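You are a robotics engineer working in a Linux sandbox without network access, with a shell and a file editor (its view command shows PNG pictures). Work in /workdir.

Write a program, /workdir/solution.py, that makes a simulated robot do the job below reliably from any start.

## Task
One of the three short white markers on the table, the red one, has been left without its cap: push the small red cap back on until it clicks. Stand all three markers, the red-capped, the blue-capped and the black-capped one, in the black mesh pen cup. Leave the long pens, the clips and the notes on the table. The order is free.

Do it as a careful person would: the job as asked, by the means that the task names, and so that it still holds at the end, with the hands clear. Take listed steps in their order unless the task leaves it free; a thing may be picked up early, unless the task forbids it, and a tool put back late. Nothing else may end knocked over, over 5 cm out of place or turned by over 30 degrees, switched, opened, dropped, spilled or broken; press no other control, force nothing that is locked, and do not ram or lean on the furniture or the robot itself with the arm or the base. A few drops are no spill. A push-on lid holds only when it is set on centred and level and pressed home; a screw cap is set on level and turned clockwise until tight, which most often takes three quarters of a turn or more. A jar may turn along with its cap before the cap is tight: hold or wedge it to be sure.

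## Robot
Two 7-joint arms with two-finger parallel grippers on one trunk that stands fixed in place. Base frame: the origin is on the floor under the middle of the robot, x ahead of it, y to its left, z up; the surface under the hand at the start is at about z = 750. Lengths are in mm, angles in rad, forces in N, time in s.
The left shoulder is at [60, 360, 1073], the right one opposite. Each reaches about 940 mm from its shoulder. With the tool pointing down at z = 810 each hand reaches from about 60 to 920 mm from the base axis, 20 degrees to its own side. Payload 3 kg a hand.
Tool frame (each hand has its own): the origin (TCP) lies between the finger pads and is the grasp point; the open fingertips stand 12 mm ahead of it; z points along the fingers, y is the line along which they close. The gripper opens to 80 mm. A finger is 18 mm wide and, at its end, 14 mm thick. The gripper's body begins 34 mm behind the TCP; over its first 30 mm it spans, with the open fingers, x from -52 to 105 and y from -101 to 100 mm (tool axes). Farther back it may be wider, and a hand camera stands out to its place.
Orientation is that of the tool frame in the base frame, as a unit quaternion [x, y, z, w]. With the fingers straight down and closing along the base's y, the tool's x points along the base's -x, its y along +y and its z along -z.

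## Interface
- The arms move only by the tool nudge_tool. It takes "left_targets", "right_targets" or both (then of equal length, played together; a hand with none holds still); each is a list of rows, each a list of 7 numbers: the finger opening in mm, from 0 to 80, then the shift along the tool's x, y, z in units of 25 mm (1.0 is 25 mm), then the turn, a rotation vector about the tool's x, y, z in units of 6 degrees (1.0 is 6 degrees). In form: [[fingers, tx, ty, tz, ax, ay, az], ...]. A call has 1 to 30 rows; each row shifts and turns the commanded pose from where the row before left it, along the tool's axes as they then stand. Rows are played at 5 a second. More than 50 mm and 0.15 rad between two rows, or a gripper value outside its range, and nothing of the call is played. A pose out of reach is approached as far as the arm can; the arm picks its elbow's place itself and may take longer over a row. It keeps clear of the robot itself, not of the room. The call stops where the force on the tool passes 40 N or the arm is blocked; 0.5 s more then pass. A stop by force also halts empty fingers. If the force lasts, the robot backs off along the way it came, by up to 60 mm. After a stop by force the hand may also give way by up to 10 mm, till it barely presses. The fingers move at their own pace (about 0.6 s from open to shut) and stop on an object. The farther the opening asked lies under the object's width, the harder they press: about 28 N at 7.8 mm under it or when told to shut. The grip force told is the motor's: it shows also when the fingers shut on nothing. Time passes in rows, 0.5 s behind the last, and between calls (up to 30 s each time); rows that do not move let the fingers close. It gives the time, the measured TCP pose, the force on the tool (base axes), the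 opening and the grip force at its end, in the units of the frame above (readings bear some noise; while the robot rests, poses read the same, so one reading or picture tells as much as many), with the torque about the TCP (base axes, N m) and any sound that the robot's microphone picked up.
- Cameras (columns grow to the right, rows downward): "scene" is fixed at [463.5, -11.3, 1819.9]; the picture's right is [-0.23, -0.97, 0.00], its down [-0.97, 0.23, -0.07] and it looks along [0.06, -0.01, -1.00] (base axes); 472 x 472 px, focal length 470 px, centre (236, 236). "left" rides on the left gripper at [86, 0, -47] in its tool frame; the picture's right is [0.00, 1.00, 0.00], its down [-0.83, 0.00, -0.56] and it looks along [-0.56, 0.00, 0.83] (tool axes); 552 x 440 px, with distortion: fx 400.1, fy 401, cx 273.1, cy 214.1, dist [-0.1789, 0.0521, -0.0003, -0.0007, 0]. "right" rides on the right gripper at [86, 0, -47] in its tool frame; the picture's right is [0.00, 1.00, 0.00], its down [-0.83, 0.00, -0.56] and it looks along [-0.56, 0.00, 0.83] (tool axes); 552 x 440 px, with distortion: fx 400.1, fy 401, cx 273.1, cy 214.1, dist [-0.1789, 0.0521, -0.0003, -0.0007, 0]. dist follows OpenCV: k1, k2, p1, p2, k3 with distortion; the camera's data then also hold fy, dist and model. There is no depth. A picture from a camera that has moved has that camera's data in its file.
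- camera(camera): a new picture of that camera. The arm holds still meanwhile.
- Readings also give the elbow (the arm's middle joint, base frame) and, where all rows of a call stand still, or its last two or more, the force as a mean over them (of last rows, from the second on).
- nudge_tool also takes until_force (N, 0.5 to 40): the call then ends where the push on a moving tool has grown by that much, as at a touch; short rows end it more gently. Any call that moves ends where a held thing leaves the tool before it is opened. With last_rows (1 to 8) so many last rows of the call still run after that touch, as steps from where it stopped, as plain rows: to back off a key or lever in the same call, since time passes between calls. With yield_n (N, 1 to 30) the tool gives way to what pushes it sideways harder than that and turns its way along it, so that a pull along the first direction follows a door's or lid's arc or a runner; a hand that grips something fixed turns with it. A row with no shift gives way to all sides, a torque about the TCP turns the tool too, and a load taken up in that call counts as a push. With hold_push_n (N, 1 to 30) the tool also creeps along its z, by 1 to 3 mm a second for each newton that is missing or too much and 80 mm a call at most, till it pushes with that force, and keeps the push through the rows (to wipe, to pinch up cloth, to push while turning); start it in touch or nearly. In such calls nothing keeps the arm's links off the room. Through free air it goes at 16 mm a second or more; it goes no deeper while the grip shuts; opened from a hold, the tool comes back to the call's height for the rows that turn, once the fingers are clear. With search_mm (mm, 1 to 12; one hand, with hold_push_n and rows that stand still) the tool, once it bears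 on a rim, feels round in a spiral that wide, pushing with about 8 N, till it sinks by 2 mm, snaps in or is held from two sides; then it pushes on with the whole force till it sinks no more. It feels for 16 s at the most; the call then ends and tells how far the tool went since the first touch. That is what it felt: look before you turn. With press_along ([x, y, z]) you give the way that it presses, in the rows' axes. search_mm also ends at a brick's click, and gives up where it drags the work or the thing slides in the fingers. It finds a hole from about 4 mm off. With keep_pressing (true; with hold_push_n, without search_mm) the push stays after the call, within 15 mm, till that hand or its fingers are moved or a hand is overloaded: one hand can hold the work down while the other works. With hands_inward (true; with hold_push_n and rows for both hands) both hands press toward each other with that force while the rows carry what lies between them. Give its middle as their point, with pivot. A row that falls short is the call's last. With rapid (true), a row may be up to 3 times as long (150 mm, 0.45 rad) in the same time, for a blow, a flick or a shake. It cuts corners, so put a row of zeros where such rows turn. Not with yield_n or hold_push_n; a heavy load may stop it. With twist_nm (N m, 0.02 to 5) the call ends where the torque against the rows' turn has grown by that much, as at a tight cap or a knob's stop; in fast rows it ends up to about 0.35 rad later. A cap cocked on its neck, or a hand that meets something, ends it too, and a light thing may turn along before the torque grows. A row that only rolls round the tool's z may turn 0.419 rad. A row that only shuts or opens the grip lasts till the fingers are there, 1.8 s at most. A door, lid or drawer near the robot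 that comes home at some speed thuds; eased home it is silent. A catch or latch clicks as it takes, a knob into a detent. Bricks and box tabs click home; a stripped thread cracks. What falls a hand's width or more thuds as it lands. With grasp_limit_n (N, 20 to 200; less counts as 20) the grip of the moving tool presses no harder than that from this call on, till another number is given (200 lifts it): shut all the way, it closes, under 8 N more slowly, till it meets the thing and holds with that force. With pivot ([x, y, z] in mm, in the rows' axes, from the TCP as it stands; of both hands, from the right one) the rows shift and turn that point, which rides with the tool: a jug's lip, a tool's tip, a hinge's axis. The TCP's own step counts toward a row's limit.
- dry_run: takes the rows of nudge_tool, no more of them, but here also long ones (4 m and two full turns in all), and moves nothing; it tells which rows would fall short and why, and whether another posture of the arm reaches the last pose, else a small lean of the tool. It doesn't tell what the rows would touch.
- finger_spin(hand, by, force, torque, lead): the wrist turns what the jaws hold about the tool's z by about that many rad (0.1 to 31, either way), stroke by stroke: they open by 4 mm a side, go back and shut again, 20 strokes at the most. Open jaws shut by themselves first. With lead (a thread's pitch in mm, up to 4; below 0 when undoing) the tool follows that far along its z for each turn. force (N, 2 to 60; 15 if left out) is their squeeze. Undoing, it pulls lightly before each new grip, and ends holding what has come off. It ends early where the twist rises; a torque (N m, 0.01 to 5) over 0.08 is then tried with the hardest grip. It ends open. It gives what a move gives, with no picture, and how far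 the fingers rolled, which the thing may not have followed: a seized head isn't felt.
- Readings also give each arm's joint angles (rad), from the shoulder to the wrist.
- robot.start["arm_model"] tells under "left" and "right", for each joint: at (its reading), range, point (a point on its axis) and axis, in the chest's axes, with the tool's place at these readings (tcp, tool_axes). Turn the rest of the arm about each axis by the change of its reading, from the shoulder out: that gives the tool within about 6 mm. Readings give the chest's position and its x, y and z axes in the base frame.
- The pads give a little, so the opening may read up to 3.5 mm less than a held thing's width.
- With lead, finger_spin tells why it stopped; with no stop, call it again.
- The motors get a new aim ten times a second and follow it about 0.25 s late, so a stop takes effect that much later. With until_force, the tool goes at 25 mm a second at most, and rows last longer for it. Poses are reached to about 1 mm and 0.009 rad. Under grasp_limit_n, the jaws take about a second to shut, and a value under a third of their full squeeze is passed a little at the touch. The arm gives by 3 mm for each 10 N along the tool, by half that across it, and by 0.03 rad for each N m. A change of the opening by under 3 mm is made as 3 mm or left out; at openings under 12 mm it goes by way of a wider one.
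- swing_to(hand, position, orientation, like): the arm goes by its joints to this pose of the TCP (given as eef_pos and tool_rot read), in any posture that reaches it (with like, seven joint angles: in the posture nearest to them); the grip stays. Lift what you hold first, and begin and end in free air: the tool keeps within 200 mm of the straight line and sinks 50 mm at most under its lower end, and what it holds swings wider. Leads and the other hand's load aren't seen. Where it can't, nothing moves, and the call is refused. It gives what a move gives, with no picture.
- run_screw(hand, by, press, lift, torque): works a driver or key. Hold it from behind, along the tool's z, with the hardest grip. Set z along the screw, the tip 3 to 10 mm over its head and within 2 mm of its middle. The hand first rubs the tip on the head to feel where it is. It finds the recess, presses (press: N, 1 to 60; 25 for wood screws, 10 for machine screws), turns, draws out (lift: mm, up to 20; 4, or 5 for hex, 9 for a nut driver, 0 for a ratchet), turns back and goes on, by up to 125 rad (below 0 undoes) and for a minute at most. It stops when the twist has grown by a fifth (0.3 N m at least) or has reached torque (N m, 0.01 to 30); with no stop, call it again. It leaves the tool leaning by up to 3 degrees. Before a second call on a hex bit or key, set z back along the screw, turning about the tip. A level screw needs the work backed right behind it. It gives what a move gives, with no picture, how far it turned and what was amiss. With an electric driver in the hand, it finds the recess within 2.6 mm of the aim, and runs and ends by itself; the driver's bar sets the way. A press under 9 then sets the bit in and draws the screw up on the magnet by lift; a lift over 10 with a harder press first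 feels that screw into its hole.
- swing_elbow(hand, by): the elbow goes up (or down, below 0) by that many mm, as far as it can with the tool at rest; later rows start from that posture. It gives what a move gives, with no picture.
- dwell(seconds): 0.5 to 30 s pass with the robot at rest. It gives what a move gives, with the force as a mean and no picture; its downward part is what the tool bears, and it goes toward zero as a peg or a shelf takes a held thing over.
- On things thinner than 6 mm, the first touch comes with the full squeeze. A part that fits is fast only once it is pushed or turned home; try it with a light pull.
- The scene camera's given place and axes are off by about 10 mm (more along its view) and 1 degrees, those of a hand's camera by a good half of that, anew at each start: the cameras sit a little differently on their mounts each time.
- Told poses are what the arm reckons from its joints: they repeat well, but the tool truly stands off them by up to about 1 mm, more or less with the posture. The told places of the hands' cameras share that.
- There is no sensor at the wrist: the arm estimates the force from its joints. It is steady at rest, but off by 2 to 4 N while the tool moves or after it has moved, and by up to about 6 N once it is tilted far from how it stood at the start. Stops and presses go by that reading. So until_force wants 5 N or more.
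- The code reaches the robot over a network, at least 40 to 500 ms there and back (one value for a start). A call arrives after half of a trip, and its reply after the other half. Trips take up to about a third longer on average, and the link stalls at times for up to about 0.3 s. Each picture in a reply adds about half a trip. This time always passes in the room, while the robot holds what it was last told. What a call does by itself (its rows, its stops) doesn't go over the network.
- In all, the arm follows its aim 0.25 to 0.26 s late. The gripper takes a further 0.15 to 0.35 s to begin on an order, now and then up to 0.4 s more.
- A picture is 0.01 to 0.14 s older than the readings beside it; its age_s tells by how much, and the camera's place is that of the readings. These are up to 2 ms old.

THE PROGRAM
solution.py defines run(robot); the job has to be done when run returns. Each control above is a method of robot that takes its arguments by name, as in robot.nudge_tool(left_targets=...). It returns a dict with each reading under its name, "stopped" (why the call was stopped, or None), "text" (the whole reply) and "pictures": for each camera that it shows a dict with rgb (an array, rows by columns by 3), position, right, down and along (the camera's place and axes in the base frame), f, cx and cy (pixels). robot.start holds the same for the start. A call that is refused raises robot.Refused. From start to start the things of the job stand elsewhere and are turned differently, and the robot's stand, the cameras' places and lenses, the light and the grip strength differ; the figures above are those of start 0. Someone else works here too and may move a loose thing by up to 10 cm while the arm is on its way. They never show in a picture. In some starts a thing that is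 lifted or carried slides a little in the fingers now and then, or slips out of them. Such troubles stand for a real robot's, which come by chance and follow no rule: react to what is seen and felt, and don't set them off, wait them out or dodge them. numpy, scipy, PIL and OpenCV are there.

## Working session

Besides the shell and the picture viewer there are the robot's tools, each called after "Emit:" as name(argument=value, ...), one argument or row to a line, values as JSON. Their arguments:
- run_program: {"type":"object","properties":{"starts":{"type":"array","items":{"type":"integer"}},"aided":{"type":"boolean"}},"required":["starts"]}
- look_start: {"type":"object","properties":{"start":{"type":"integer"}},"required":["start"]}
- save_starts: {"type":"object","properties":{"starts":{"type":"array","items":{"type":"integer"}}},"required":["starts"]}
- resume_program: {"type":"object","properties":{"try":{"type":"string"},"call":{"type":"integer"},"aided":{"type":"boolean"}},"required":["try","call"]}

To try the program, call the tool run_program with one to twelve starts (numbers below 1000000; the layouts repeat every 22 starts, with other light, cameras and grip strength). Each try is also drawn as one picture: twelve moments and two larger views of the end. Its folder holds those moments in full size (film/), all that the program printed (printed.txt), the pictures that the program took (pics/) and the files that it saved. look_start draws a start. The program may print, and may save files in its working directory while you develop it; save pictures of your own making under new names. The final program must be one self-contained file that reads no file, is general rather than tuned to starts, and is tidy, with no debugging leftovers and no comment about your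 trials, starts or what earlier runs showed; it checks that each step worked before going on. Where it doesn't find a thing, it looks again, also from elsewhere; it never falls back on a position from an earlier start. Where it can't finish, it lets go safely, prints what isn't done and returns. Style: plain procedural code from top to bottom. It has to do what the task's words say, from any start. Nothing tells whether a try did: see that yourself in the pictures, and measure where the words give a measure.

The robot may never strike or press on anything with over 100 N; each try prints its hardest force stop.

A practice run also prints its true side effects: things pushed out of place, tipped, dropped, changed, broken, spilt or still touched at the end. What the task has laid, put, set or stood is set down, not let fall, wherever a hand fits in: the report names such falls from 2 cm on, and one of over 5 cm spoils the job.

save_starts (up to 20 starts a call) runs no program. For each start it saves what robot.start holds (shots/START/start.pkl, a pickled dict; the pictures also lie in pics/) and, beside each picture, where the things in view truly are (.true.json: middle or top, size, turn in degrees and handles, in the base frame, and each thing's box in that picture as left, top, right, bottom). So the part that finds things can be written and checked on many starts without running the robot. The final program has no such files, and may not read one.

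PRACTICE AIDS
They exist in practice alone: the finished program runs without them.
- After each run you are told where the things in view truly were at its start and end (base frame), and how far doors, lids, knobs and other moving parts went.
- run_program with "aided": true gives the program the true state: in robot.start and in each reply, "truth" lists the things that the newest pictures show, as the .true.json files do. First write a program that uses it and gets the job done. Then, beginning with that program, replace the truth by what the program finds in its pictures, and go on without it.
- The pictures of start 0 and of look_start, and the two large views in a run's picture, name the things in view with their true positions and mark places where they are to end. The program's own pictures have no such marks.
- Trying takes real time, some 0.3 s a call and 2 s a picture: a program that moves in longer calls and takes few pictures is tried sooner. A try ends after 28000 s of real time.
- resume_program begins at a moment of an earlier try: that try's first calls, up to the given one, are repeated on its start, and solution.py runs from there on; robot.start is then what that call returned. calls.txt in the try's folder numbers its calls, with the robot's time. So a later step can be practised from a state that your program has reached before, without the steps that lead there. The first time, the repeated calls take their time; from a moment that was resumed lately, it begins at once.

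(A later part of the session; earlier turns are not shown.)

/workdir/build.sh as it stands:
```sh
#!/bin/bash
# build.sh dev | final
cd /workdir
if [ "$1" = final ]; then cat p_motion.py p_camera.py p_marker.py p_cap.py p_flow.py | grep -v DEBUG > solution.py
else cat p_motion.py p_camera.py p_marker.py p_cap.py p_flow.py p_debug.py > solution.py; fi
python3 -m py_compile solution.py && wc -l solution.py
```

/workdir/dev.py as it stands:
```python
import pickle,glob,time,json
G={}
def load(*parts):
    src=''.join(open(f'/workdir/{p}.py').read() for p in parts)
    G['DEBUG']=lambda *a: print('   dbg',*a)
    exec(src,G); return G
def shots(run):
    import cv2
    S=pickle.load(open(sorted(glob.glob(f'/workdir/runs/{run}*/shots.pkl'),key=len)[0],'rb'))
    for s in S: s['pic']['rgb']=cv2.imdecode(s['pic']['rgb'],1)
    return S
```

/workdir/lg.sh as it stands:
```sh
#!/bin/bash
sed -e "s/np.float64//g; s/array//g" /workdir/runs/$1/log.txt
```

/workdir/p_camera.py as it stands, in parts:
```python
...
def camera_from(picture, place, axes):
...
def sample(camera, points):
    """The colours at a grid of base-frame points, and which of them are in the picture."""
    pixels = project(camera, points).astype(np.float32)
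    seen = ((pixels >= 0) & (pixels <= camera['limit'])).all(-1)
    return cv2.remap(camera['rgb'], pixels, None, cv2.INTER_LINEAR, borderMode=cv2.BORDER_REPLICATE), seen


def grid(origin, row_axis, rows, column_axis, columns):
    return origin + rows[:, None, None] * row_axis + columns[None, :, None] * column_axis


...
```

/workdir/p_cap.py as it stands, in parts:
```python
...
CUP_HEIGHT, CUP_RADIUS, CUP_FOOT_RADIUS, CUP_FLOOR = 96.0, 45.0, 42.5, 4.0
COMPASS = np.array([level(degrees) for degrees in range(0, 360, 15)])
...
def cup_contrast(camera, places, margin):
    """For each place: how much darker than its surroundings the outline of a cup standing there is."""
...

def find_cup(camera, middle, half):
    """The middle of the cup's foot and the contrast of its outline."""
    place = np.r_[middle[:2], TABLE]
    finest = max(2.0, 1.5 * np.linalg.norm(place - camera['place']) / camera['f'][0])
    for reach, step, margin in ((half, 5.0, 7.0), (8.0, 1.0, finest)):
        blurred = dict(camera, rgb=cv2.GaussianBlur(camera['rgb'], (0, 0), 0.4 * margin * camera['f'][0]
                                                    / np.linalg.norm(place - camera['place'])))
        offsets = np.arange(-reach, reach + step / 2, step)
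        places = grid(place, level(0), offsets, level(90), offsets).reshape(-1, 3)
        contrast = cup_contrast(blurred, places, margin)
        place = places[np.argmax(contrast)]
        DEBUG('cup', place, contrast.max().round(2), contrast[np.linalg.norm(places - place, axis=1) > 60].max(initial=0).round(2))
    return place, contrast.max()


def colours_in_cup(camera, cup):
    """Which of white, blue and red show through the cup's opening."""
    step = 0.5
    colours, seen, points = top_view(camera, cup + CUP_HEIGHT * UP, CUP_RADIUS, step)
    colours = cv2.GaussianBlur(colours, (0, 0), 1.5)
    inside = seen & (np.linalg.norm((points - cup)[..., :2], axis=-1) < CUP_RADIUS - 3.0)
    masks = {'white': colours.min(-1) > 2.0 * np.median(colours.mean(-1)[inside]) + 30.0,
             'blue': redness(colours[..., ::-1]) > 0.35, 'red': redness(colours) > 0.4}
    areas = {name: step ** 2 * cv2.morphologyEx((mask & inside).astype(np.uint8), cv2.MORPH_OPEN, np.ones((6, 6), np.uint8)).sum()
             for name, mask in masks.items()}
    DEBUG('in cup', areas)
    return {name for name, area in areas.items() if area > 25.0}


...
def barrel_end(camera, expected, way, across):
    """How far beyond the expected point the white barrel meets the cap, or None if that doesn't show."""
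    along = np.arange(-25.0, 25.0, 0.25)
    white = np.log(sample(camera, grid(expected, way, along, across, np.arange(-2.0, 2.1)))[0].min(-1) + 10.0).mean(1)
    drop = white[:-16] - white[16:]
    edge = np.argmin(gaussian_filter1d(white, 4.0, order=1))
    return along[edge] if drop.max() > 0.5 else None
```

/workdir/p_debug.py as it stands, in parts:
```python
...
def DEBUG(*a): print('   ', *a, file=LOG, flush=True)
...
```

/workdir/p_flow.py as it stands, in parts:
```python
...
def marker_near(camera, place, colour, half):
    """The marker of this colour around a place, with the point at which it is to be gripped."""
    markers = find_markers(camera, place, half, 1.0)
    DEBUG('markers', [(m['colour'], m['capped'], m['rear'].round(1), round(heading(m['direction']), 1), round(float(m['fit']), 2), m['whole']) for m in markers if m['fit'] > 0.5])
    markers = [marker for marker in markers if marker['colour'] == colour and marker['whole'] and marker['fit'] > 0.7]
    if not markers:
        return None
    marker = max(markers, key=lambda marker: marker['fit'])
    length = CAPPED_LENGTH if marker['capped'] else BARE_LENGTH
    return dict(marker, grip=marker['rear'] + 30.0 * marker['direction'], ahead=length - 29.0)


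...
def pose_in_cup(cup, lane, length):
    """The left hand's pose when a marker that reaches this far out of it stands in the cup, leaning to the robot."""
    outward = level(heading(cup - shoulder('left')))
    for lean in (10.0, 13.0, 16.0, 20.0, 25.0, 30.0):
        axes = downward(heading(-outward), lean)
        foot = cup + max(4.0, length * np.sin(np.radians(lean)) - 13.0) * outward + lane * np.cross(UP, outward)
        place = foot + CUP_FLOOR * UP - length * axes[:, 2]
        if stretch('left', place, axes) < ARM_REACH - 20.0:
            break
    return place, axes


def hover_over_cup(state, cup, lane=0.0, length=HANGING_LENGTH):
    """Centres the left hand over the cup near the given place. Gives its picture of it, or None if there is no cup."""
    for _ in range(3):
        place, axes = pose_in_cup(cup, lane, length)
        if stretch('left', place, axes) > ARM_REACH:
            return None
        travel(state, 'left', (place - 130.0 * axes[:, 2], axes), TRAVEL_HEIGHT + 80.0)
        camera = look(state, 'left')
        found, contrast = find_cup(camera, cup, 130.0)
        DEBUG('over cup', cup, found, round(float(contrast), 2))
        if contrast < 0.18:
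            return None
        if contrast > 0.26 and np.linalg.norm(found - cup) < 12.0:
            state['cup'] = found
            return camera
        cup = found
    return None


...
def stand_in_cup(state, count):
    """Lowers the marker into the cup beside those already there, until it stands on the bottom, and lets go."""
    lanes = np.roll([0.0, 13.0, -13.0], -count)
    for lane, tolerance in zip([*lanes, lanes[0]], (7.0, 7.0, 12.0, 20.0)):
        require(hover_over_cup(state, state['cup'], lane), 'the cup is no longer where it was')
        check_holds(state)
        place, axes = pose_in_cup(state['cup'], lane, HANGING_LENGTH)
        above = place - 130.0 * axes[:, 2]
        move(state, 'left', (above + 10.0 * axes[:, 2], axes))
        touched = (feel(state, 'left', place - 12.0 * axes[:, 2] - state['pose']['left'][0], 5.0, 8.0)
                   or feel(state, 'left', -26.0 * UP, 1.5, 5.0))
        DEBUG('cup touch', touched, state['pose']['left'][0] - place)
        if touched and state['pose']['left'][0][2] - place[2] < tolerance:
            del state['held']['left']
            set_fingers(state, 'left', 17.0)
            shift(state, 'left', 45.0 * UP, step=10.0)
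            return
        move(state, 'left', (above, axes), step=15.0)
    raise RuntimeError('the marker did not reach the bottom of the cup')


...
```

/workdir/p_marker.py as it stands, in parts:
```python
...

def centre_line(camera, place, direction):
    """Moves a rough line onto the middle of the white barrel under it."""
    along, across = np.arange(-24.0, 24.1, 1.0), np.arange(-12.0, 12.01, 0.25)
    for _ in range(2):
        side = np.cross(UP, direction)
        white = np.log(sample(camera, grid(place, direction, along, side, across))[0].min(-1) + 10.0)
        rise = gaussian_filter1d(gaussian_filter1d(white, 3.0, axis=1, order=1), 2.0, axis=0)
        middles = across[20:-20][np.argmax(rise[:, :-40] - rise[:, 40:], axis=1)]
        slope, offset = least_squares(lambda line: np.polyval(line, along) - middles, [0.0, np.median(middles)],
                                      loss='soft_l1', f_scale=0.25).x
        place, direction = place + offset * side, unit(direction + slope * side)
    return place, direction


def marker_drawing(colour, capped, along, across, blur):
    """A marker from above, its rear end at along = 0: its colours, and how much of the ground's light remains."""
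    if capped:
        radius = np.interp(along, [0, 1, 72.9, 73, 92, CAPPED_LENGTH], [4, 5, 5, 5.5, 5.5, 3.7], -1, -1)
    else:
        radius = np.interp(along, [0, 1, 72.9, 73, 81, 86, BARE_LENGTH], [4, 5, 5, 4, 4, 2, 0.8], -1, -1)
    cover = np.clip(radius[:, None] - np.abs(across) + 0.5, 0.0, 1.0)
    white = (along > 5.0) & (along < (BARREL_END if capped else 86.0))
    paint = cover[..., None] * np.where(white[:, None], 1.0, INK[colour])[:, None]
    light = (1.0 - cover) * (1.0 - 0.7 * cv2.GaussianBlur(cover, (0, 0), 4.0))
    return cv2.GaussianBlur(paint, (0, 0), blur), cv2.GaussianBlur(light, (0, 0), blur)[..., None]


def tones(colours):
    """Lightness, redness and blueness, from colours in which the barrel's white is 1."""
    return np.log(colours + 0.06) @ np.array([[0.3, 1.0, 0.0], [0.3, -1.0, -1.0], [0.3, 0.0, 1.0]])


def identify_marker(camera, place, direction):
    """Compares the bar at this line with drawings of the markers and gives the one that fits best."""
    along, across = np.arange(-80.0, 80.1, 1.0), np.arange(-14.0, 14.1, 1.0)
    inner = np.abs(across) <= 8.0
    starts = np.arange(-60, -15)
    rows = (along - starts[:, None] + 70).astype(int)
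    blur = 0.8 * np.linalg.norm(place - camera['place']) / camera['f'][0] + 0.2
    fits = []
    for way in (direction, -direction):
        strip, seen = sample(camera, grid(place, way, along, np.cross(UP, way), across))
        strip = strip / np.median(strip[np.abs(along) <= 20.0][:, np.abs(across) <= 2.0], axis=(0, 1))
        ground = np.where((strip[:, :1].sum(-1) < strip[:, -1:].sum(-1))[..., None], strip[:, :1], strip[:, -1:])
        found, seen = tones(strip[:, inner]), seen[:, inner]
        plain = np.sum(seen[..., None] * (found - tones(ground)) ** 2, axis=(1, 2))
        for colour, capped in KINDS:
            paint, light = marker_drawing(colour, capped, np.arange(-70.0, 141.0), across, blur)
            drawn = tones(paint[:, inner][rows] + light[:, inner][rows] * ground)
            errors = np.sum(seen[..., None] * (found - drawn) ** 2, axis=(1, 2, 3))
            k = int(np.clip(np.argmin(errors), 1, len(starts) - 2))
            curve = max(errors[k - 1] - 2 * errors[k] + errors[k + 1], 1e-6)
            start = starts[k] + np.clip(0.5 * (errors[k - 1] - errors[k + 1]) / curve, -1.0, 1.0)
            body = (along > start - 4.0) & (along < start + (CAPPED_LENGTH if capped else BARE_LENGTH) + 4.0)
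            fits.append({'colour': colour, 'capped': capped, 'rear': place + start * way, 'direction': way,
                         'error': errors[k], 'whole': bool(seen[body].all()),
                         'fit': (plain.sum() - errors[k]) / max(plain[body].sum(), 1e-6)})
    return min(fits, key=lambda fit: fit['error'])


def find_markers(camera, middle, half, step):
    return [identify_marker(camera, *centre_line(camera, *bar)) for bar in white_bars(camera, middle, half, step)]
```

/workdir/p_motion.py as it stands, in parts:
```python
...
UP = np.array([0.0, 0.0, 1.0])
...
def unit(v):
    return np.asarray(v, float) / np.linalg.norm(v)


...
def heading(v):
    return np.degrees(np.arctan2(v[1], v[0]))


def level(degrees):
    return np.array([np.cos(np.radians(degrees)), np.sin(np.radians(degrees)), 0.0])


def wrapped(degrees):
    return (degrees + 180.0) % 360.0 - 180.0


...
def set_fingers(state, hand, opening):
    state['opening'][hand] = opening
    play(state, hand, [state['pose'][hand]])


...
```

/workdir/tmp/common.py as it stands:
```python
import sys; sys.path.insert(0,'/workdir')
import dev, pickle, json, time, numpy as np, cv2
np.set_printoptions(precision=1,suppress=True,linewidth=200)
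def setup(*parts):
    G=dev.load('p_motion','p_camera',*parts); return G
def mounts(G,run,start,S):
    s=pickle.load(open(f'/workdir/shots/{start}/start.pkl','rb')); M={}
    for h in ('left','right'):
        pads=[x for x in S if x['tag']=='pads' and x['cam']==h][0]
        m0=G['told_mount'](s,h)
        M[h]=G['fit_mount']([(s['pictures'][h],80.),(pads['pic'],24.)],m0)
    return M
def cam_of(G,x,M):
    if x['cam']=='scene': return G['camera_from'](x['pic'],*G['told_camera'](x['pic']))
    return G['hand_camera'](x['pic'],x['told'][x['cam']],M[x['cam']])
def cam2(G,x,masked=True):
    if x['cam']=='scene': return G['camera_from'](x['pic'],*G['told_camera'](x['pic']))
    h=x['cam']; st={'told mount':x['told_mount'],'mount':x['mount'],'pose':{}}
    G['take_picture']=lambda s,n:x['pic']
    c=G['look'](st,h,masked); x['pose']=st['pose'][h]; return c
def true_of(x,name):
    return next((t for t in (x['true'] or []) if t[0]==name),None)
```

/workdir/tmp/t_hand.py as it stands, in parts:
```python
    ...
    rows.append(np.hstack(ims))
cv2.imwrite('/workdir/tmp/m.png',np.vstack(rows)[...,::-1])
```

```bash
cd /workdir && python3 -c "
import json
for i in (0,1,2,3):
  print([ (t['size'],t['yaw'],t.get('top')) for t in json.load(open(f'shots/{i}/pics/000_scene.true.json'))['things'] if t['name']=='pen cup'])"; cat > tmp/t_cup3.py <<'E'
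from common import *
G=setup('p_marker','p_cap'); globals().update(G); G['DEBUG']=lambda *a:None
items=[]
for st in (1,7,11,14):
    S=dev.shots(f'007_start{st}'); M=mounts(G,0,st,S)
    for x in S:
        if x['tag'].startswith(('overview','overcup')):
            p,R=x['told']['left']; cam=camera_from(x['pic'],p+R@M['left'][0],R@M['left'][1]); items.append((st,x['tag'],cam,np.r_[x['true']['pen cup']['centre'][:2],750.]))
for st,tag,cam,c in items:
    best=[]
    off=np.arange(-6,6.1,1); places=grid(c,level(0),off,level(90),off).reshape(-1,3)
    for R_ in (42,43,44,45):
        for F in (37,38,39,40,41,42):
            G['CUP_RADIUS']=R_;G['CUP_FOOT_RADIUS']=F
            k=cup_contrast(cam,places,1.2); best.append((k.max().round(2),R_,F,places[k.argmax()]-c))
    print(st,tag,*max(best,key=lambda b:b[0]))
E
cd tmp; python3 t_cup3.py
```

```text
[([90.0, 90.0, 97.0], -77.0, None)]
[([90.0, 90.0, 97.0], -38.0, None)]
[([90.0, 90.0, 97.0], -173.0, None)]
[([90.0, 90.0, 97.0], -91.0, None)]
1 overview 0.44 43 42 [ 1. -1.  0.]
1 overcup 0 0.38 42 42 [3. 0. 0.]
1 overcup 1 0.35 45 41 [-2.  1.  0.]
7 overview 0.48 42 42 [-3. -3.  0.]
7 overcup 0 0.36 43 42 [ 1. -1.  0.]
7 overcup 1 0.32 43 42 [ 2. -1.  0.]
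11 overview 0.44 42 42 [ 2. -3.  0.]
11 overcup 1 0.33 43 37 [ 2. -2.  0.]
14 overview 0.5 42 42 [-6.  1.  0.]
14 overcup 1 0.35 44 42 [-2.  0.  0.]
```

```bash
cd /workdir && python3 - <<'E'
s=open('p_marker.py').read()
s=s.replace('''def centre_line(''','''def sideways(camera, place, direction):
    """The level step across a line that, seen by this camera, spans one millimetre of a round barrel."""
    side = np.cross(UP, direction)
    return side / (side @ unit(np.cross(camera['place'] - place, direction)))


def centre_line(''')
s=s.replace('''        side = np.cross(UP, direction)
        white = np.log(sample''','''        side = sideways(camera, place, direction)
        white = np.log(sample''')
s=s.replace("grid(place, way, along, np.cross(UP, way), across)","grid(place, way, along, sideways(camera, place, way), across)")
open('p_marker.py','w').write(s)
s=open('p_cap.py').read()
a=s.index('def find_cup'); b=s.index('def colours_in_cup')
s=s[:a]+'''def find_cup(camera, middle, half):
    """The rough middle of the cup's foot and the contrast of its outline."""
    margin, offsets = 7.0, np.arange(-half, half + 1.0, 5.0)
    blur = 0.4 * margin * camera['f'][0] / np.linalg.norm(middle - camera['place'])
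    places = grid(middle, level(0), offsets, level(90), offsets).reshape(-1, 3)
    contrast = cup_contrast(dict(camera, rgb=cv2.GaussianBlur(camera['rgb'], (0, 0), blur)), places, margin)
    DEBUG('cup', places[np.argmax(contrast)], contrast.max().round(2), contrast[np.linalg.norm(places - places[np.argmax(contrast)], axis=1) > 60].max(initial=0).round(2))
    return places[np.argmax(contrast)], contrast.max()


def centre_cup(camera, cup):
    """Refines the cup's place by fitting a circle to its rim, seen from above."""
    radii = np.arange(CUP_RADIUS - 11.0, CUP_RADIUS + 9.0, 0.25)
    rays = cup + CUP_HEIGHT * UP + COMPASS[:, None] * radii[:, None]
    shade = np.log(sample(camera, rays)[0].mean(-1) + 5.0)
    edges = radii[np.argmax(gaussian_filter1d(shade, 3.0, axis=1, order=1, mode='nearest'), axis=1)]
    circle = least_squares(lambda circle: COMPASS[:, :2] @ circle[:2] + circle[2] - edges, [0.0, 0.0, CUP_RADIUS],
                           loss='soft_l1', f_scale=0.3).x
    return cup + np.r_[circle[:2], 0.0]


'''+s[b:]
s=s.replace('''    along = np.arange(-25.0, 25.0, 0.25)
    white = np.log(sample(camera, grid(expected, way''','''    along, surface = np.arange(-25.0, 25.0, 0.25), expected + 5.0 * np.cross(across, way)
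    white = np.log(sample(camera, grid(surface, way''')
open('p_cap.py','w').write(s)
s=open('p_flow.py').read()
s=s.replace("marker['rear'] + 30.0 * marker['direction'], ahead","marker['rear'] + 29.0 * marker['direction'], ahead")
s=s.replace('''        if contrast < 0.18:
            return None
        if contrast > 0.26 and np.linalg.norm(found - cup) < 12.0:
            state['cup'] = found
            return camera''','''        if contrast < 0.2:
            return None
        if contrast > 0.3 and np.linalg.norm(found - cup) < 35.0:
            state['cup'] = centre_cup(camera, found)
            DEBUG('rim', state['cup'])
            return camera''')
s=s.replace("for lean in (10.0, 13.0, 16.0, 20.0, 25.0, 30.0):","for lean in (8.0, 11.0, 14.0, 17.0, 20.0, 25.0, 30.0):")
s=s.replace("max(4.0, length * np.sin(np.radians(lean)) - 13.0) * outward","(length * np.sin(np.radians(lean)) * 0.8 - 4.0) * outward")
s=s.replace("np.roll([0.0, 13.0, -13.0], -count)","np.roll([0.0, 12.0, -12.0], -count)")
s=s.replace("set_fingers(state, 'left', 17.0)","set_fingers(state, 'left', 15.0)")
open('p_flow.py','w').write(s)
E
cat > tmp/t_fit.py <<'E'
from common import *
G=setup('p_marker','p_cap'); globals().update(G); G['DEBUG']=lambda *a:None
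for run in sys.argv[1:]:
  S=dev.shots(run)
  for i,x in enumerate(S):
    if x['tag'].startswith(('search_marker','pick_up_marker')):
        cam=cam2(G,x); hit=cam['place']+cam['axes'][:,2]*(755-cam['place'][2])/cam['axes'][2,2]
        out=[]
        for m in find_markers(cam,hit,170,1.):
            if m['fit']<0.4: continue
            t=true_of(x,m['colour']+' marker'); e=None
            if t:
                d=level(t[2]+90); r=np.array(t[1])-45.5*d; e=np.array([(m['rear']-r)@d,(m['rear']-r)@np.cross(UP,d),wrapped(heading(m['direction'])-t[2]-90)])
            out.append((m['colour'],m['capped'],m['whole'],round(float(m['fit']),2),e))
        print(run,i,x['tag'],out)
E
cd tmp; python3 t_fit.py 010_start1
```

```text
010_start1 5 search_marker [('black', True, True, 0.86, array([ 2.4, -1. ,  0. ]))]
010_start1 6 pick_up_marker [('black', True, True, 0.9, array([0.5, 0.8, 0. ]))]
010_start1 12 search_marker [('blue', True, True, 0.77, array([ 0.6, -0.3,  0.1]))]
010_start1 13 pick_up_marker [('blue', True, True, 0.92, array([ 0.4, -0. ,  0.1]))]
010_start1 19 search_marker [('red', False, True, 0.63, array([0.1, 0.4, 0. ])), ('red', False, False, 0.6, array([86.8,  1.4, 57.1]))]
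010_start1 22 pick_up_marker [('red', False, True, 0.9, array([ 0.7,  0.1, -0.1]))]
```

```bash
cd /workdir && cat > tmp/t_fit2.py <<'E'
from common import *
G=setup('p_marker','p_cap'); globals().update(G); G['DEBUG']=lambda *a:None
S=dev.shots(sys.argv[1]); ims=[]
for i in map(int,sys.argv[2:]):
    x=S[i]; cam=cam2(G,x); hit=cam['place']+cam['axes'][:,2]*(755-cam['place'][2])/cam['axes'][2,2]
    for m in find_markers(cam,hit,170,1.):
        if m['fit']<0.45: continue
        along,across=np.arange(-20,120.),np.arange(-14,14.1)
        st=sample(cam,grid(m['rear'],m['direction'],along,sideways(cam,m['rear']+45*m['direction'],m['direction']),across))[0]
        st=st/np.median(st[50:80,12:17],axis=(0,1))
        ground=np.where((st[:, :1].sum(-1) < st[:, -1:].sum(-1))[..., None], st[:, :1], st[:, -1:])
        p,l=marker_drawing(m['colour'],m['capped'],along,across,0.65); d=p+l*ground
        r=np.sqrt(((tones(st)-tones(d))**2).sum(-1))
        ims.append(np.hstack([st,d,np.repeat(r[...,None],3,2)])); print(i,m['colour'],m['fit'])
cv2.imwrite('/workdir/tmp/m.png',cv2.resize(np.clip(np.hstack(ims)*220,0,255).astype(np.uint8)[...,::-1],None,fx=3.5,fy=3.5,interpolation=0))
E
cd tmp; python3 t_fit2.py 010_start1 12 19 22
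```

```text
12 blue 0.7716098820517818
19 red 0.6252516292539887
19 red 0.5980839313813103
22 red 0.8995323627470925
```

View /workdir/tmp/m.png

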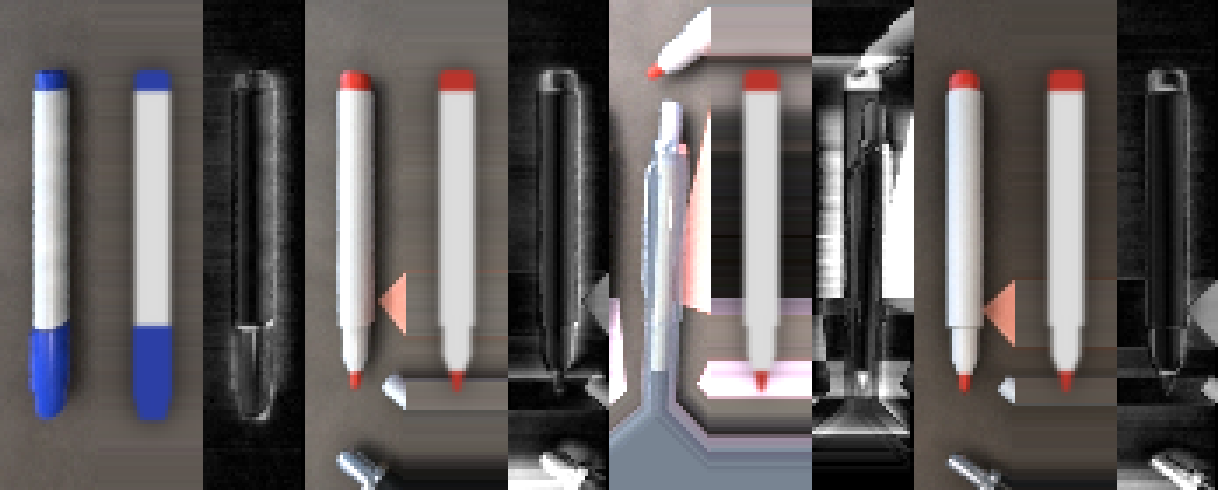

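```bash
cd /workdir && python3 - <<'E'
s=open('p_marker.py').read()
s=s.replace("def marker_drawing(colour, capped, along, across, blur):","def marker_drawing(colour, capped, along, across, blur, shadow_at):")
s=s.replace('''    light = (1.0 - cover) * (1.0 - 0.7 * cv2.GaussianBlur(cover, (0, 0), 4.0))
''','''    shadow = cv2.GaussianBlur(np.clip(radius[:, None] - np.abs(across - shadow_at) + 0.5, 0.0, 1.0), (0, 0), 3.0)
    light = (1.0 - cover) * (1.0 - 0.8 * shadow)
''')
s=s.replace('''        strip, seen = sample(camera, grid(place, way, along, sideways''','''        shadow_at = 5.0 * unit(camera['place'] - place) @ np.cross(UP, way)
        strip, seen = sample(camera, grid(place, way, along, sideways''')
s=s.replace("np.arange(-70.0, 141.0), across, blur)","np.arange(-70.0, 141.0), across, blur, shadow_at)")
open('p_marker.py','w').write(s)
E
cd tmp; python3 t_fit.py 010_start1; cd ..; ./build.sh dev
```

```text
010_start1 5 search_marker [('black', True, True, 0.86, array([ 2.4, -1. ,  0. ]))]
010_start1 6 pick_up_marker [('black', True, True, 0.9, array([0.5, 0.8, 0. ]))]
010_start1 12 search_marker [('blue', True, True, 0.84, array([ 0.6, -0.3,  0.1]))]
010_start1 13 pick_up_marker [('blue', True, True, 0.92, array([ 0.4, -0. ,  0.1]))]
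010_start1 19 search_marker [('red', False, True, 0.75, array([0.1, 0.4, 0. ])), ('red', False, False, 0.58, array([87.1,  1.8, 57.1]))]
010_start1 22 pick_up_marker [('red', False, True, 0.9, array([ 0.7,  0.1, -0.1]))]
1056 solution.py
```

Emit:
run_program(
  starts=[0,11,14],
  aided=true,
)

```text
start 0: the program ran to its end; ended at 354 s after 150 calls; force stops 0; side effects: none; picture: runs/011_start0/film.png
truly, at the start (base frame, mm): red marker middle [809.0, -156.0, 755.0], turned 15.0 degrees; pen cup middle [752.0, 140.0, 799.0], turned -77.0 degrees; blue marker middle [469.0, -135.0, 755.0], turned 0.0 degrees; black marker middle [543.0, 129.0, 755.0], turned -30.0 degrees; black pen button middle [689.0, -180.0, 767.0], slid to -0.0 (shut 0.0, open 7.0); gel pen middle [638.0, -242.0, 755.0], turned 113.0 degrees; medium pink clip jaw middle [654.0, -215.0, 756.0], turned to -0.0 degrees (shut 0.0, open 36.0); medium binder clip middle [653.0, -216.0, 753.0], turned 58.0 degrees; upper medium pink clip handle middle [666.0, -196.0, 754.0], turned to -0.0 degrees (shut 0.0, open 163.0); black pen button middle [572.0, -272.0, 756.0], slid to -0.0 (shut 0.0, open 7.0); memo note middle [607.0, -257.0, 750.0], its own corners [[588.0, -307.0, 750.0], [657.0, -276.0, 750.0], [627.0, -207.0, 750.0], [557.0, -237.0, 750.0]], 100% lying open; black pen refill middle [700.0, -218.0, 756.0], slid to -0.0 (shut 0.0, open 7.0); lower medium pink clip handle middle [666.0, -196.0, 752.0], turned to -0.0 degrees (shut 0.0, open 163.0); pen cap middle [632.0, -161.0, 755.0], turned 82.0 degrees; black pen refill middle [686.0, -181.0, 755.0], slid to -0.0 (shut 0.0, open 7.0); memo note middle [643.0, -183.0, 751.0], its own corners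 [[678.0, -142.0, 751.0], [603.0, -148.0, 751.0], [609.0, -223.0, 756.0], [684.0, -218.0, 750.0]], 100% lying open
truly, at the end (base frame, mm): red marker middle [737.0, 132.0, 796.0], turned 77.0 degrees; pen cup middle [752.0, 140.0, 799.0], turned -77.0 degrees; blue marker middle [744.0, 156.0, 797.0], turned 135.0 degrees; black marker middle [739.0, 146.0, 797.0], turned -179.0 degrees; black pen button middle [572.0, -272.0, 756.0], slid to -0.0 (shut 0.0, open 7.0); memo note middle [607.0, -257.0, 750.0], its own corners [[588.0, -307.0, 750.0], [657.0, -276.0, 750.0], [627.0, -207.0, 750.0], [557.0, -237.0, 750.0]], 100% lying open; gel pen middle [638.0, -242.0, 755.0], turned 113.0 degrees; storage box middle [728.0, -439.0, 798.0], turned -87.0 degrees; storage box lid middle [737.0, -584.0, 827.0], turned to 182.3 degrees (shut 0.0, open 182.0); medium pink clip jaw middle [654.0, -215.0, 756.0], turned to -0.0 degrees (shut 0.0, open 36.0); medium binder clip middle [653.0, -216.0, 753.0], turned 58.0 degrees; memo note middle [696.0, -270.0, 750.0], its own corners [[735.0, -234.0, 750.0], [659.0, -231.0, 750.0], [657.0, -307.0, 750.0], [733.0, -310.0, 750.0]], 100% lying open; memo note middle [596.0, -155.0, 750.0], its own corners [[628.0, -198.0, 750.0], [639.0, -123.0, 750.0], [564.0, -111.0, 750.0], [553.0, -186.0, 750.0]], 100% lying open; memo note middle [643.0, -183.0, 751.0], its own corners [[678.0, -142.0, 751.0], [603.0, -148.0, 751.0], [609.0, -223.0, 756.0], [684.0, -218.0, 750.0]], 100% lying open; pen cap middle [632.0, -161.0, 755.0], turned 82.0 degrees; upper medium pink clip handle middle [666.0, -196.0, 754.0], turned to -0.0 degrees (shut 0.0, open 163.0)
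truly, parts that move: black pen button slides from 0 (shut) to 7 (open) mm: -0 at the start, -0 to -0 on the way, -0 at the end; medium pink clip jaw turns from 0 (shut) to 36 (open) degrees: -0 at the start, -0 to -0 on the way, -0 at the end; upper medium pink clip handle turns from 0 (shut) to 163 (open) degrees: -0 at the start, -0 to -0 on the way, -0 at the end; black pen refill slides from 0 (shut) to 7 (open) mm: -0 at the start, -0 to -0 on the way, -0 at the end; lower medium pink clip handle turns from 0 (shut) to 163 (open) degrees: -0 at the start, -0 to -0 on the way, -0 at the end; storage box lid turns from 0 (shut) to 182 (open) degrees: 182.3 at the start, 182.3 to 182.3 on the way, 182.3 at the end; clear pen refill slides from 0 (shut) to 7 (open) mm: -0 at the start, -0 to -0 on the way, -0 at the end; medium green clip jaw turns from 0 (shut) to 36 (open) degrees: -0 at the start, -0 to -0 on the way, -0 at the end
All three markers are in the cup.

start 11: the program ran to its end; ended at 612 s after 387 calls; force stops 0; side effects: none; picture: runs/011_start11/film.png
truly, at the start (base frame, mm): red marker middle [809.0, -106.0, 755.0], turned 15.0 degrees; pen cup middle [902.0, 219.0, 799.0], turned -52.0 degrees; blue marker middle [469.0, -85.0, 755.0], turned 0.0 degrees; black marker middle [543.0, 179.0, 755.0], turned -30.0 degrees; marker cap middle [563.0, 213.0, 755.0], turned -30.0 degrees; black pen button middle [684.0, -135.0, 767.0], slid to -0.0 (shut 0.0, open 7.0); medium pink clip jaw middle [654.0, -165.0, 756.0], turned to -0.0 degrees (shut 0.0, open 36.0); gel pen middle [638.0, -192.0, 755.0], turned 113.0 degrees; pen cap middle [630.0, -122.0, 757.0], turned -95.0 degrees; medium binder clip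 middle [653.0, -165.0, 753.0], turned 58.0 degrees; upper medium pink clip handle middle [666.0, -145.0, 754.0], turned to -0.0 degrees (shut 0.0, open 163.0); marker cap middle [510.0, 19.0, 763.0], turned -90.0 degrees; gel pen middle [643.0, -75.0, 761.0], turned -149.0 degrees; black pen refill middle [684.0, -133.0, 755.0], slid to -0.0 (shut 0.0, open 7.0); lower medium pink clip handle middle [665.0, -146.0, 752.0], turned to -0.0 degrees (shut 0.0, open 163.0); memo note middle [643.0, -132.0, 751.0], its own corners [[678.0, -91.0, 751.0], [603.0, -97.0, 751.0], [608.0, -172.0, 756.0], [683.0, -167.0, 750.0]], 100% lying open
truly, at the end (base frame, mm): red marker middle [809.0, -106.0, 755.0], turned 15.0 degrees; pen cup middle [902.0, 219.0, 799.0], turned -52.0 degrees; blue marker middle [905.0, 230.0, 789.0], turned 150.0 degrees; black marker middle [902.0, 215.0, 787.0], turned -170.0 degrees; black pen button middle [571.0, -222.0, 756.0], slid to -0.0 (shut 0.0, open 7.0); storage box lid middle [737.0, -534.0, 827.0], turned to 182.3 degrees (shut 0.0, open 182.0); memo note middle [607.0, -207.0, 750.0], its own corners [[588.0, -257.0, 750.0], [657.0, -226.0, 750.0], [627.0, -157.0, 750.0], [557.0, -187.0, 750.0]], 100% lying open; storage box middle [728.0, -389.0, 798.0], turned -87.0 degrees; gel pen middle [638.0, -192.0, 755.0], turned 113.0 degrees; phone middle [590.0, -732.0, 754.0], turned 84.0 degrees; memo note middle [696.0, -220.0, 750.0], its own corners [[735.0, -184.0, 750.0], [659.0, -181.0, 750.0], [657.0, -257.0, 750.0], [733.0, -260.0, 750.0]], 100% lying open; medium pink clip jaw middle [654.0, -165.0, 756.0], turned to -0.0 degrees (shut 0.0, open 36.0); medium binder clip middle [653.0, -165.0, 753.0], turned 58.0 degrees
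truly, parts that move: black pen button slides from 0 (shut) to 7 (open) mm: -0 at the start, -0 to -0 on the way, -0 at the end; medium pink clip jaw turns from 0 (shut) to 36 (open) degrees: -0 at the start, -0 to -0 on the way, -0 at the end; upper medium pink clip handle turns from 0 (shut) to 163 (open) degrees: -0 at the start, -0 to -0 on the way, -0 at the end; black pen refill slides from 0 (shut) to 7 (open) mm: -0 at the start, -0 to -0 on the way, -0 at the end; lower medium pink clip handle turns from 0 (shut) to 163 (open) degrees: -0 at the start, -0 to -0 on the way, -0 at the end; storage box lid turns from 0 (shut) to 182 (open) degrees: 182.3 at the start, 182.3 to 182.3 on the way, 182.3 at the end; clear pen button slides from 0 (shut) to 7 (open) mm: -0 at the start, -0 to -0 on the way, -0 at the end; clear pen refill slides from 0 (shut) to 7 (open) mm: -0 at the start, -0 to -0 on the way, -0 at the end
Starting over: the marker is nowhere to be seen
Starting over: the marker is nowhere to be seen
Starting over: the marker is nowhere to be seen
Starting over: the marker is nowhere to be seen
Starting over: the marker is nowhere to be seen
Starting over: the marker is nowhere to be seen
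Starting over: the marker is nowhere to be seen
Not done: the red marker is not in the cup.

start 14: the program ran to its end; ended at 651 s after 420 calls; force stops 0; side effects: none; picture: runs/011_start14/film.png
truly, at the start (base frame, mm): red marker middle [809.0, -205.0, 755.0], turned 15.0 degrees; pen cup middle [672.0, 29.0, 799.0], turned -167.0 degrees; blue marker middle [469.0, -184.0, 755.0], turned 0.0 degrees; black marker middle [543.0, 79.0, 755.0], turned -30.0 degrees; black pen button middle [572.0, -321.0, 756.0], slid to -0.0 (shut 0.0, open 7.0); marker cap middle [563.0, 113.0, 755.0], turned -30.0 degrees; memo note middle [607.0, -307.0, 750.0], its own corners [[588.0, -357.0, 750.0], [657.0, -326.0, 750.0], [627.0, -257.0, 750.0], [557.0, -287.0, 750.0]], 100% lying open; gel pen middle [638.0, -292.0, 755.0], turned 113.0 degrees; medium pink clip jaw middle [654.0, -265.0, 756.0], turned to -0.0 degrees (shut 0.0, open 36.0); pen cap middle [630.0, -218.0, 756.0], turned 84.0 degrees; medium binder clip middle [653.0, -265.0, 753.0], turned 58.0 degrees; black pen button middle [682.0, -238.0, 768.0], slid to -0.0 (shut 0.0, open 7.0); memo note middle [596.0, -205.0, 750.0], its own corners [[628.0, -248.0, 750.0], [639.0, -173.0, 750.0], [564.0, -161.0, 750.0], [552.0, -236.0, 750.0]], 100% lying open; memo note middle [643.0, -233.0, 751.0], its own corners [[678.0, -192.0, 751.0], [603.0, -198.0, 751.0], [609.0, -273.0, 756.0], [684.0, -268.0, 750.0]], 100% lying open; upper medium pink clip handle middle [666.0, -245.0, 754.0], turned to -0.0 degrees (shut 0.0, open 163.0); lower medium pink clip handle middle [666.0, -246.0, 752.0], turned to -0.0 degrees (shut 0.0, open 163.0)
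truly, at the end (base frame, mm): red marker middle [809.0, -205.0, 755.0], turned 15.0 degrees; pen cup middle [672.0, 29.0, 799.0], turned -167.0 degrees; blue marker middle [667.0, 46.0, 797.0], turned 129.0 degrees; black marker middle [662.0, 37.0, 796.0], turned 171.0 degrees; black pen button middle [572.0, -321.0, 756.0], slid to -0.0 (shut 0.0, open 7.0); memo note middle [607.0, -307.0, 750.0], its own corners [[588.0, -357.0, 750.0], [657.0, -326.0, 750.0], [627.0, -257.0, 750.0], [557.0, -287.0, 750.0]], 100% lying open; gel pen middle [638.0, -292.0, 755.0], turned 113.0 degrees; medium pink clip jaw middle [654.0, -265.0, 756.0], turned to -0.0 degrees (shut 0.0, open 36.0); memo note middle [596.0, -205.0, 750.0], its own corners [[628.0, -248.0, 750.0], [639.0, -173.0, 750.0], [564.0, -161.0, 750.0], [552.0, -236.0, 750.0]], 100% lying open; medium binder clip middle [653.0, -265.0, 753.0], turned 58.0 degrees; pen cap middle [630.0, -218.0, 756.0], turned 84.0 degrees; storage box middle [728.0, -489.0, 798.0], turned -87.0 degrees; memo note middle [643.0, -233.0, 751.0], its own corners [[678.0, -192.0, 751.0], [603.0, -198.0, 751.0], [609.0, -273.0, 756.0], [684.0, -268.0, 750.0]], 100% lying open; memo note middle [696.0, -320.0, 750.0], its own corners [[735.0, -283.0, 750.0], [659.0, -281.0, 750.0], [657.0, -357.0, 750.0], [733.0, -359.0, 750.0]], 100% lying open; upper medium pink clip handle middle [666.0, -245.0, 754.0], turned to -0.0 degrees (shut 0.0, open 163.0); lower medium pink clip handle middle [666.0, -246.0, 752.0], turned to -0.0 degrees (shut 0.0, open 163.0)
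truly, parts that move: black pen button slides from 0 (shut) to 7 (open) mm: -0 at the start, -0 to -0 on the way, -0 at the end; medium pink clip jaw turns from 0 (shut) to 36 (open) degrees: -0 at the start, -0 to -0 on the way, -0 at the end; upper medium pink clip handle turns from 0 (shut) to 163 (open) degrees: -0 at the start, -0 to -0 on the way, -0 at the end; lower medium pink clip handle turns from 0 (shut) to 163 (open) degrees: -0 at the start, -0 to -0 on the way, -0 at the end; black pen refill slides from 0 (shut) to 7 (open) mm: -0 at the start, -0 to -0 on the way, -0 at the end; clear pen refill slides from 0 (shut) to 7 (open) mm: -0 at the start, -0 to -0 on the way, -0 at the end; small pink clip jaw turns from 0 (shut) to 36 (open) degrees: -0 at the start, -0 to -0 on the way, -0 at the end; medium green clip jaw turns from 0 (shut) to 36 (open) degrees: -0 at the start, -0 to -0 on the way, -0 at the end
Starting over: the marker is nowhere to be seen
Starting over: the marker is nowhere to be seen
Starting over: the marker is nowhere to be seen
Starting over: the marker is nowhere to be seen
Starting over: the marker is nowhere to be seen
Starting over: the marker is nowhere to be seen
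Starting over: the marker is nowhere to be seen
Not done: the red marker is not in the cup.
```

```bash
cd /workdir; for r in 011_start11 011_start14; do ./lg.sh $r | awk '/=== attempt red/{n++} n==1' | grep -v "^  shot" | cut -c1-230 | head -9; ./lg.sh $r | awk '/=== attempt red/{n++} n==1' | grep -m1 "^  shot" | cut -c1-40; done; for r in 011_start0 011_start11 011_start14; do ./lg.sh $r | grep "slide\|cup touch\|rim\|in cup\|left the\|mount\|line up" | cut -c1-130| uniq | head -22; done; cd tmp; python3 t_fit.py 011_start0
```

```text
    === attempt red {'black': 1, 'blue': 1, 'red': 1} {'blue', 'black'}
    scene markers [('red', False, ([ 806., -148.,  755.]), 104, 0.92)]
187.9 park<view_place l [ 399.3  432.  1001.6] e [-0.7  2.   1.6] 0.5 F [-0.4, 1.4, -1.4] w [(15.1, 0.2), (30.0, 0.1)] q7 0.197  
191.4 view_place<search_marker r [ 763.1 -115.2  885. ] e [-0.4 -0.   0. ] 0.2 F [0.0, 1.3, -0.3] w [(15.1, 0.0), (30.0, 0.1)] q7 0.255  
    markers [('red', False, ([ 819.8, -149.7,  755. ]), (104.9), 0.65, True), ('black', True, ([665.3, -11.2, 755. ]), (-11.9), 0.57, False), ('red', False, ([793.9, -72.1, 755. ]), (153.6), 0.55, True)]
194.8 view_place<search_marker r [ 383.2 -308.6  885.1] e [-0.6  0.1  0.1] 0.3 F [0.2, 0.7, -2.0] w [(15.1, 0.0), (30.0, 0.1)] q7 -0.372  
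    markers []
196.5 view_place<search_marker r [ 523.7 -307.2  884.3] e [ 0.3 -0.1 -0.7] 0.4 F [-0.4, 1.3, -0.3] w [(15.1, 0.1), (30.0, 0.2)] q7 0.169  
    markers []
  shot 16 right search_marker [('red', [
    === attempt red {'black': 1, 'blue': 1, 'red': 1} {'black', 'blue'}
    scene markers [('red', False, ([ 826., -251.,  755.]), 104, 0.96), ('black', True, ([631.,  77., 755.]), -40, 0.63)]
193.3 park<view_place l [409.9 417.7 997.9] e [ 0.6  1.6 -1.3] 0.2 F [1.0, 1.6, -1.1] w [(15.1, 0.1), (29.8, 0.1)] q7 0.138  
194.1 park<view_place l [ 400.3  429.8 1000.4] e [ 0.3 -0.2  0.4] 0.7 F [1.4, 0.9, -0.3] w [(15.1, 0.2), (29.8, 0.1)] q7 0.213  
197.9 view_place<search_marker r [ 786.1 -210.7  885.2] e [-0.3  0.2  0.2] 0.2 F [0.8, 1.7, -0.9] w [(15.1, 0.1), (29.8, 0.0)] q7 0.291  
    markers [('red', False, ([ 819.9, -250.8,  755. ]), (105.1), 0.68, True), ('red', False, ([ 725.9, -141.3,  755. ]), (-22.4), 0.54, True)]
201.0 view_place<search_marker r [643.9  30.3 884. ] e [-0.4  0.3 -1. ] 0.1 F [2.2, -0.3, -1.1] w [(15.1, 0.0), (29.8, 0.0)] q7 0.374  
    markers []
205.5 view_place<search_marker r [ 389.9 -306.7  885.6] e [ 1.4 -0.7  0.6] 0.3 F [2.4, 0.8, -1.2] w [(15.1, 0.0), (29.8, 0.0)] q7 -0.438  
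  shot 16 right search_marker [('red', [
    mount [ 0.8 -2.1 -1.7  0.   0.2  0.2  0.2] 0.008635389663242066
    mount [ 2.5 -8.   2.5  0.1 -0.1  0.9 -0.5] 0.027406881655031246
    rim [755.5 141.8 750. ]
    in cup {'white': (0.0), 'blue': (0.0), 'red': (0.0)}
    slide 0.25
    rim [754.2 142.  750. ]
    cup touch True [-2.1  1.  -1. ]
    rim [754.5 141.3 750. ]
    in cup {'white': (157.75), 'blue': (0.0), 'red': (0.0)}
    slide -0.25
    rim [755.9 142.2 750. ]
    cup touch True [-0.6  0.6  0.3]
    rim [755.  140.4 750. ]
    in cup {'white': (383.5), 'blue': (238.0), 'red': (0.0)}
    line up [ 0.2 -4.  -0. ] [-1.  0.] {'mouth': ([9.2, 4. ]), 'width': (10.0)}
    line up [ 0.8 -0.   0.4] [-0.8 -0.1] {'mouth': ([8.8, 0. ]), 'width': (10.0)}
    slide 0.25
    rim [754.9 141.7 750. ]
    cup touch True [-1.3  1.3 -0.5]
    rim [753.9 140.1 750. ]
    in cup {'white': (454.0), 'blue': (232.5), 'red': (229.0)}
    mount [-2.7  0.1  2.4  0.1  0.4  0.1 -0.3] 0.03243318477508489
    mount [-3.2  0.1  7.  -0.   0.8 -0.4 -0.4] 0.03297228096461019
    rim [902.4 216.1 750. ]
    in cup {'white': (0.0), 'blue': (0.0), 'red': (0.0)}
    slide 0.25
    rim [902.1 213.4 750. ]
    cup touch True [-4.9  0.   2.1]
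    rim [902.4 216.5 750. ]
    in cup {'white': (213.25), 'blue': (0.0), 'red': (0.0)}
    slide -1.0
    rim [902.9 215.7 750. ]
    cup touch True [-4.8  0.8  2. ]
    rim [902.7 215.7 750. ]
    in cup {'white': (365.5), 'blue': (205.75), 'red': (0.0)}
    rim [902.5 217.2 750. ]
    in cup {'white': (364.25), 'blue': (207.0), 'red': (0.0)}
    rim [902.3 216.  750. ]
    in cup {'white': (404.75), 'blue': (204.75), 'red': (0.0)}
    rim [902.4 216.  750. ]
    in cup {'white': (354.0), 'blue': (201.75), 'red': (0.0)}
    rim [902.6 214.2 750. ]
    in cup {'white': (369.25), 'blue': (205.25), 'red': (0.0)}
    mount [-5.9  0.8  2.6  0.   0.5 -0.1  0.2] 0.03717060966595137
    mount [1.3 0.7 7.8 0.  0.2 0.1 0. ] 0.006721766793027939
    rim [675.7  30.3 750. ]
    in cup {'white': (0.0), 'blue': (0.0), 'red': (0.0)}
    slide 4.0
    rim [674.7  29.1 750. ]
    cup touch True [-0.2  1.5  1.1]
    rim [675.5  29.9 750. ]
    in cup {'white': (194.5), 'blue': (0.0), 'red': (0.0)}
    slide 0.5
    rim [676.1  29.2 750. ]
    cup touch True [-0.7  0.3 -0.1]
    rim [675.2  30.1 750. ]
    in cup {'white': (375.0), 'blue': (235.0), 'red': (0.0)}
    rim [675.5  28.8 750. ]
    in cup {'white': (384.75), 'blue': (234.5), 'red': (0.0)}
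    rim [675.6  29.4 750. ]
    in cup {'white': (350.0), 'blue': (233.25), 'red': (0.0)}
    rim [674.5  27.2 750. ]
    in cup {'white': (395.25), 'blue': (235.75), 'red': (0.0)}
    rim [675.1  29.4 750. ]
    in cup {'white': (407.25), 'blue': (237.0), 'red': (0.0)}
011_start0 4 search_marker [('black', True, True, 0.81, array([ 1.5, -0.3,  0. ]))]
011_start0 5 pick_up_marker [('black', True, True, 0.92, array([-1.6, -1.8, -0.1]))]
011_start0 10 search_marker [('blue', True, True, 0.81, array([ 0.8, -0.8, -0. ]))]
011_start0 11 pick_up_marker [('blue', True, True, 0.92, array([-1.8, -1.6,  0.1]))]
011_start0 16 search_marker [('red', False, True, 0.72, array([-0.8, -0.8, -0.1])), ('black', True, False, 0.55, array([ 235.5, -108.3,   66.5])), ('red', False, True, 0.47, array([ 130.6,   58.3, -132.3]))]
011_start0 19 pick_up_marker [('red', False, True, 0.91, array([-1.7, -0.9, -0. ]))]
```

```bash
cd /workdir/tmp; sed -i 's/marker_drawing(m\[.colour.\],m\[.capped.\],along,across,0.65)/marker_drawing(m["colour"],m["capped"],along,across,0.65,5*unit(cam["place"]-m["rear"]-45*m["direction"])@np.cross(UP,m["direction"]))/' t_fit2.py; python3 t_fit2.py 011_start11 16; cp m.png m1.png; python3 t_fit2.py 011_start14 16; python3 -c "
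import cv2,numpy as np
cv2.imwrite('m.png',np.hstack([cv2.imread('m1.png'),cv2.imread('m.png')]))"
```

```text
16 red 0.6446172239580293
16 black 0.5455750822805461
16 red 0.5715744543346846
16 red 0.6825363811348282
16 red 0.4994655977824425
```

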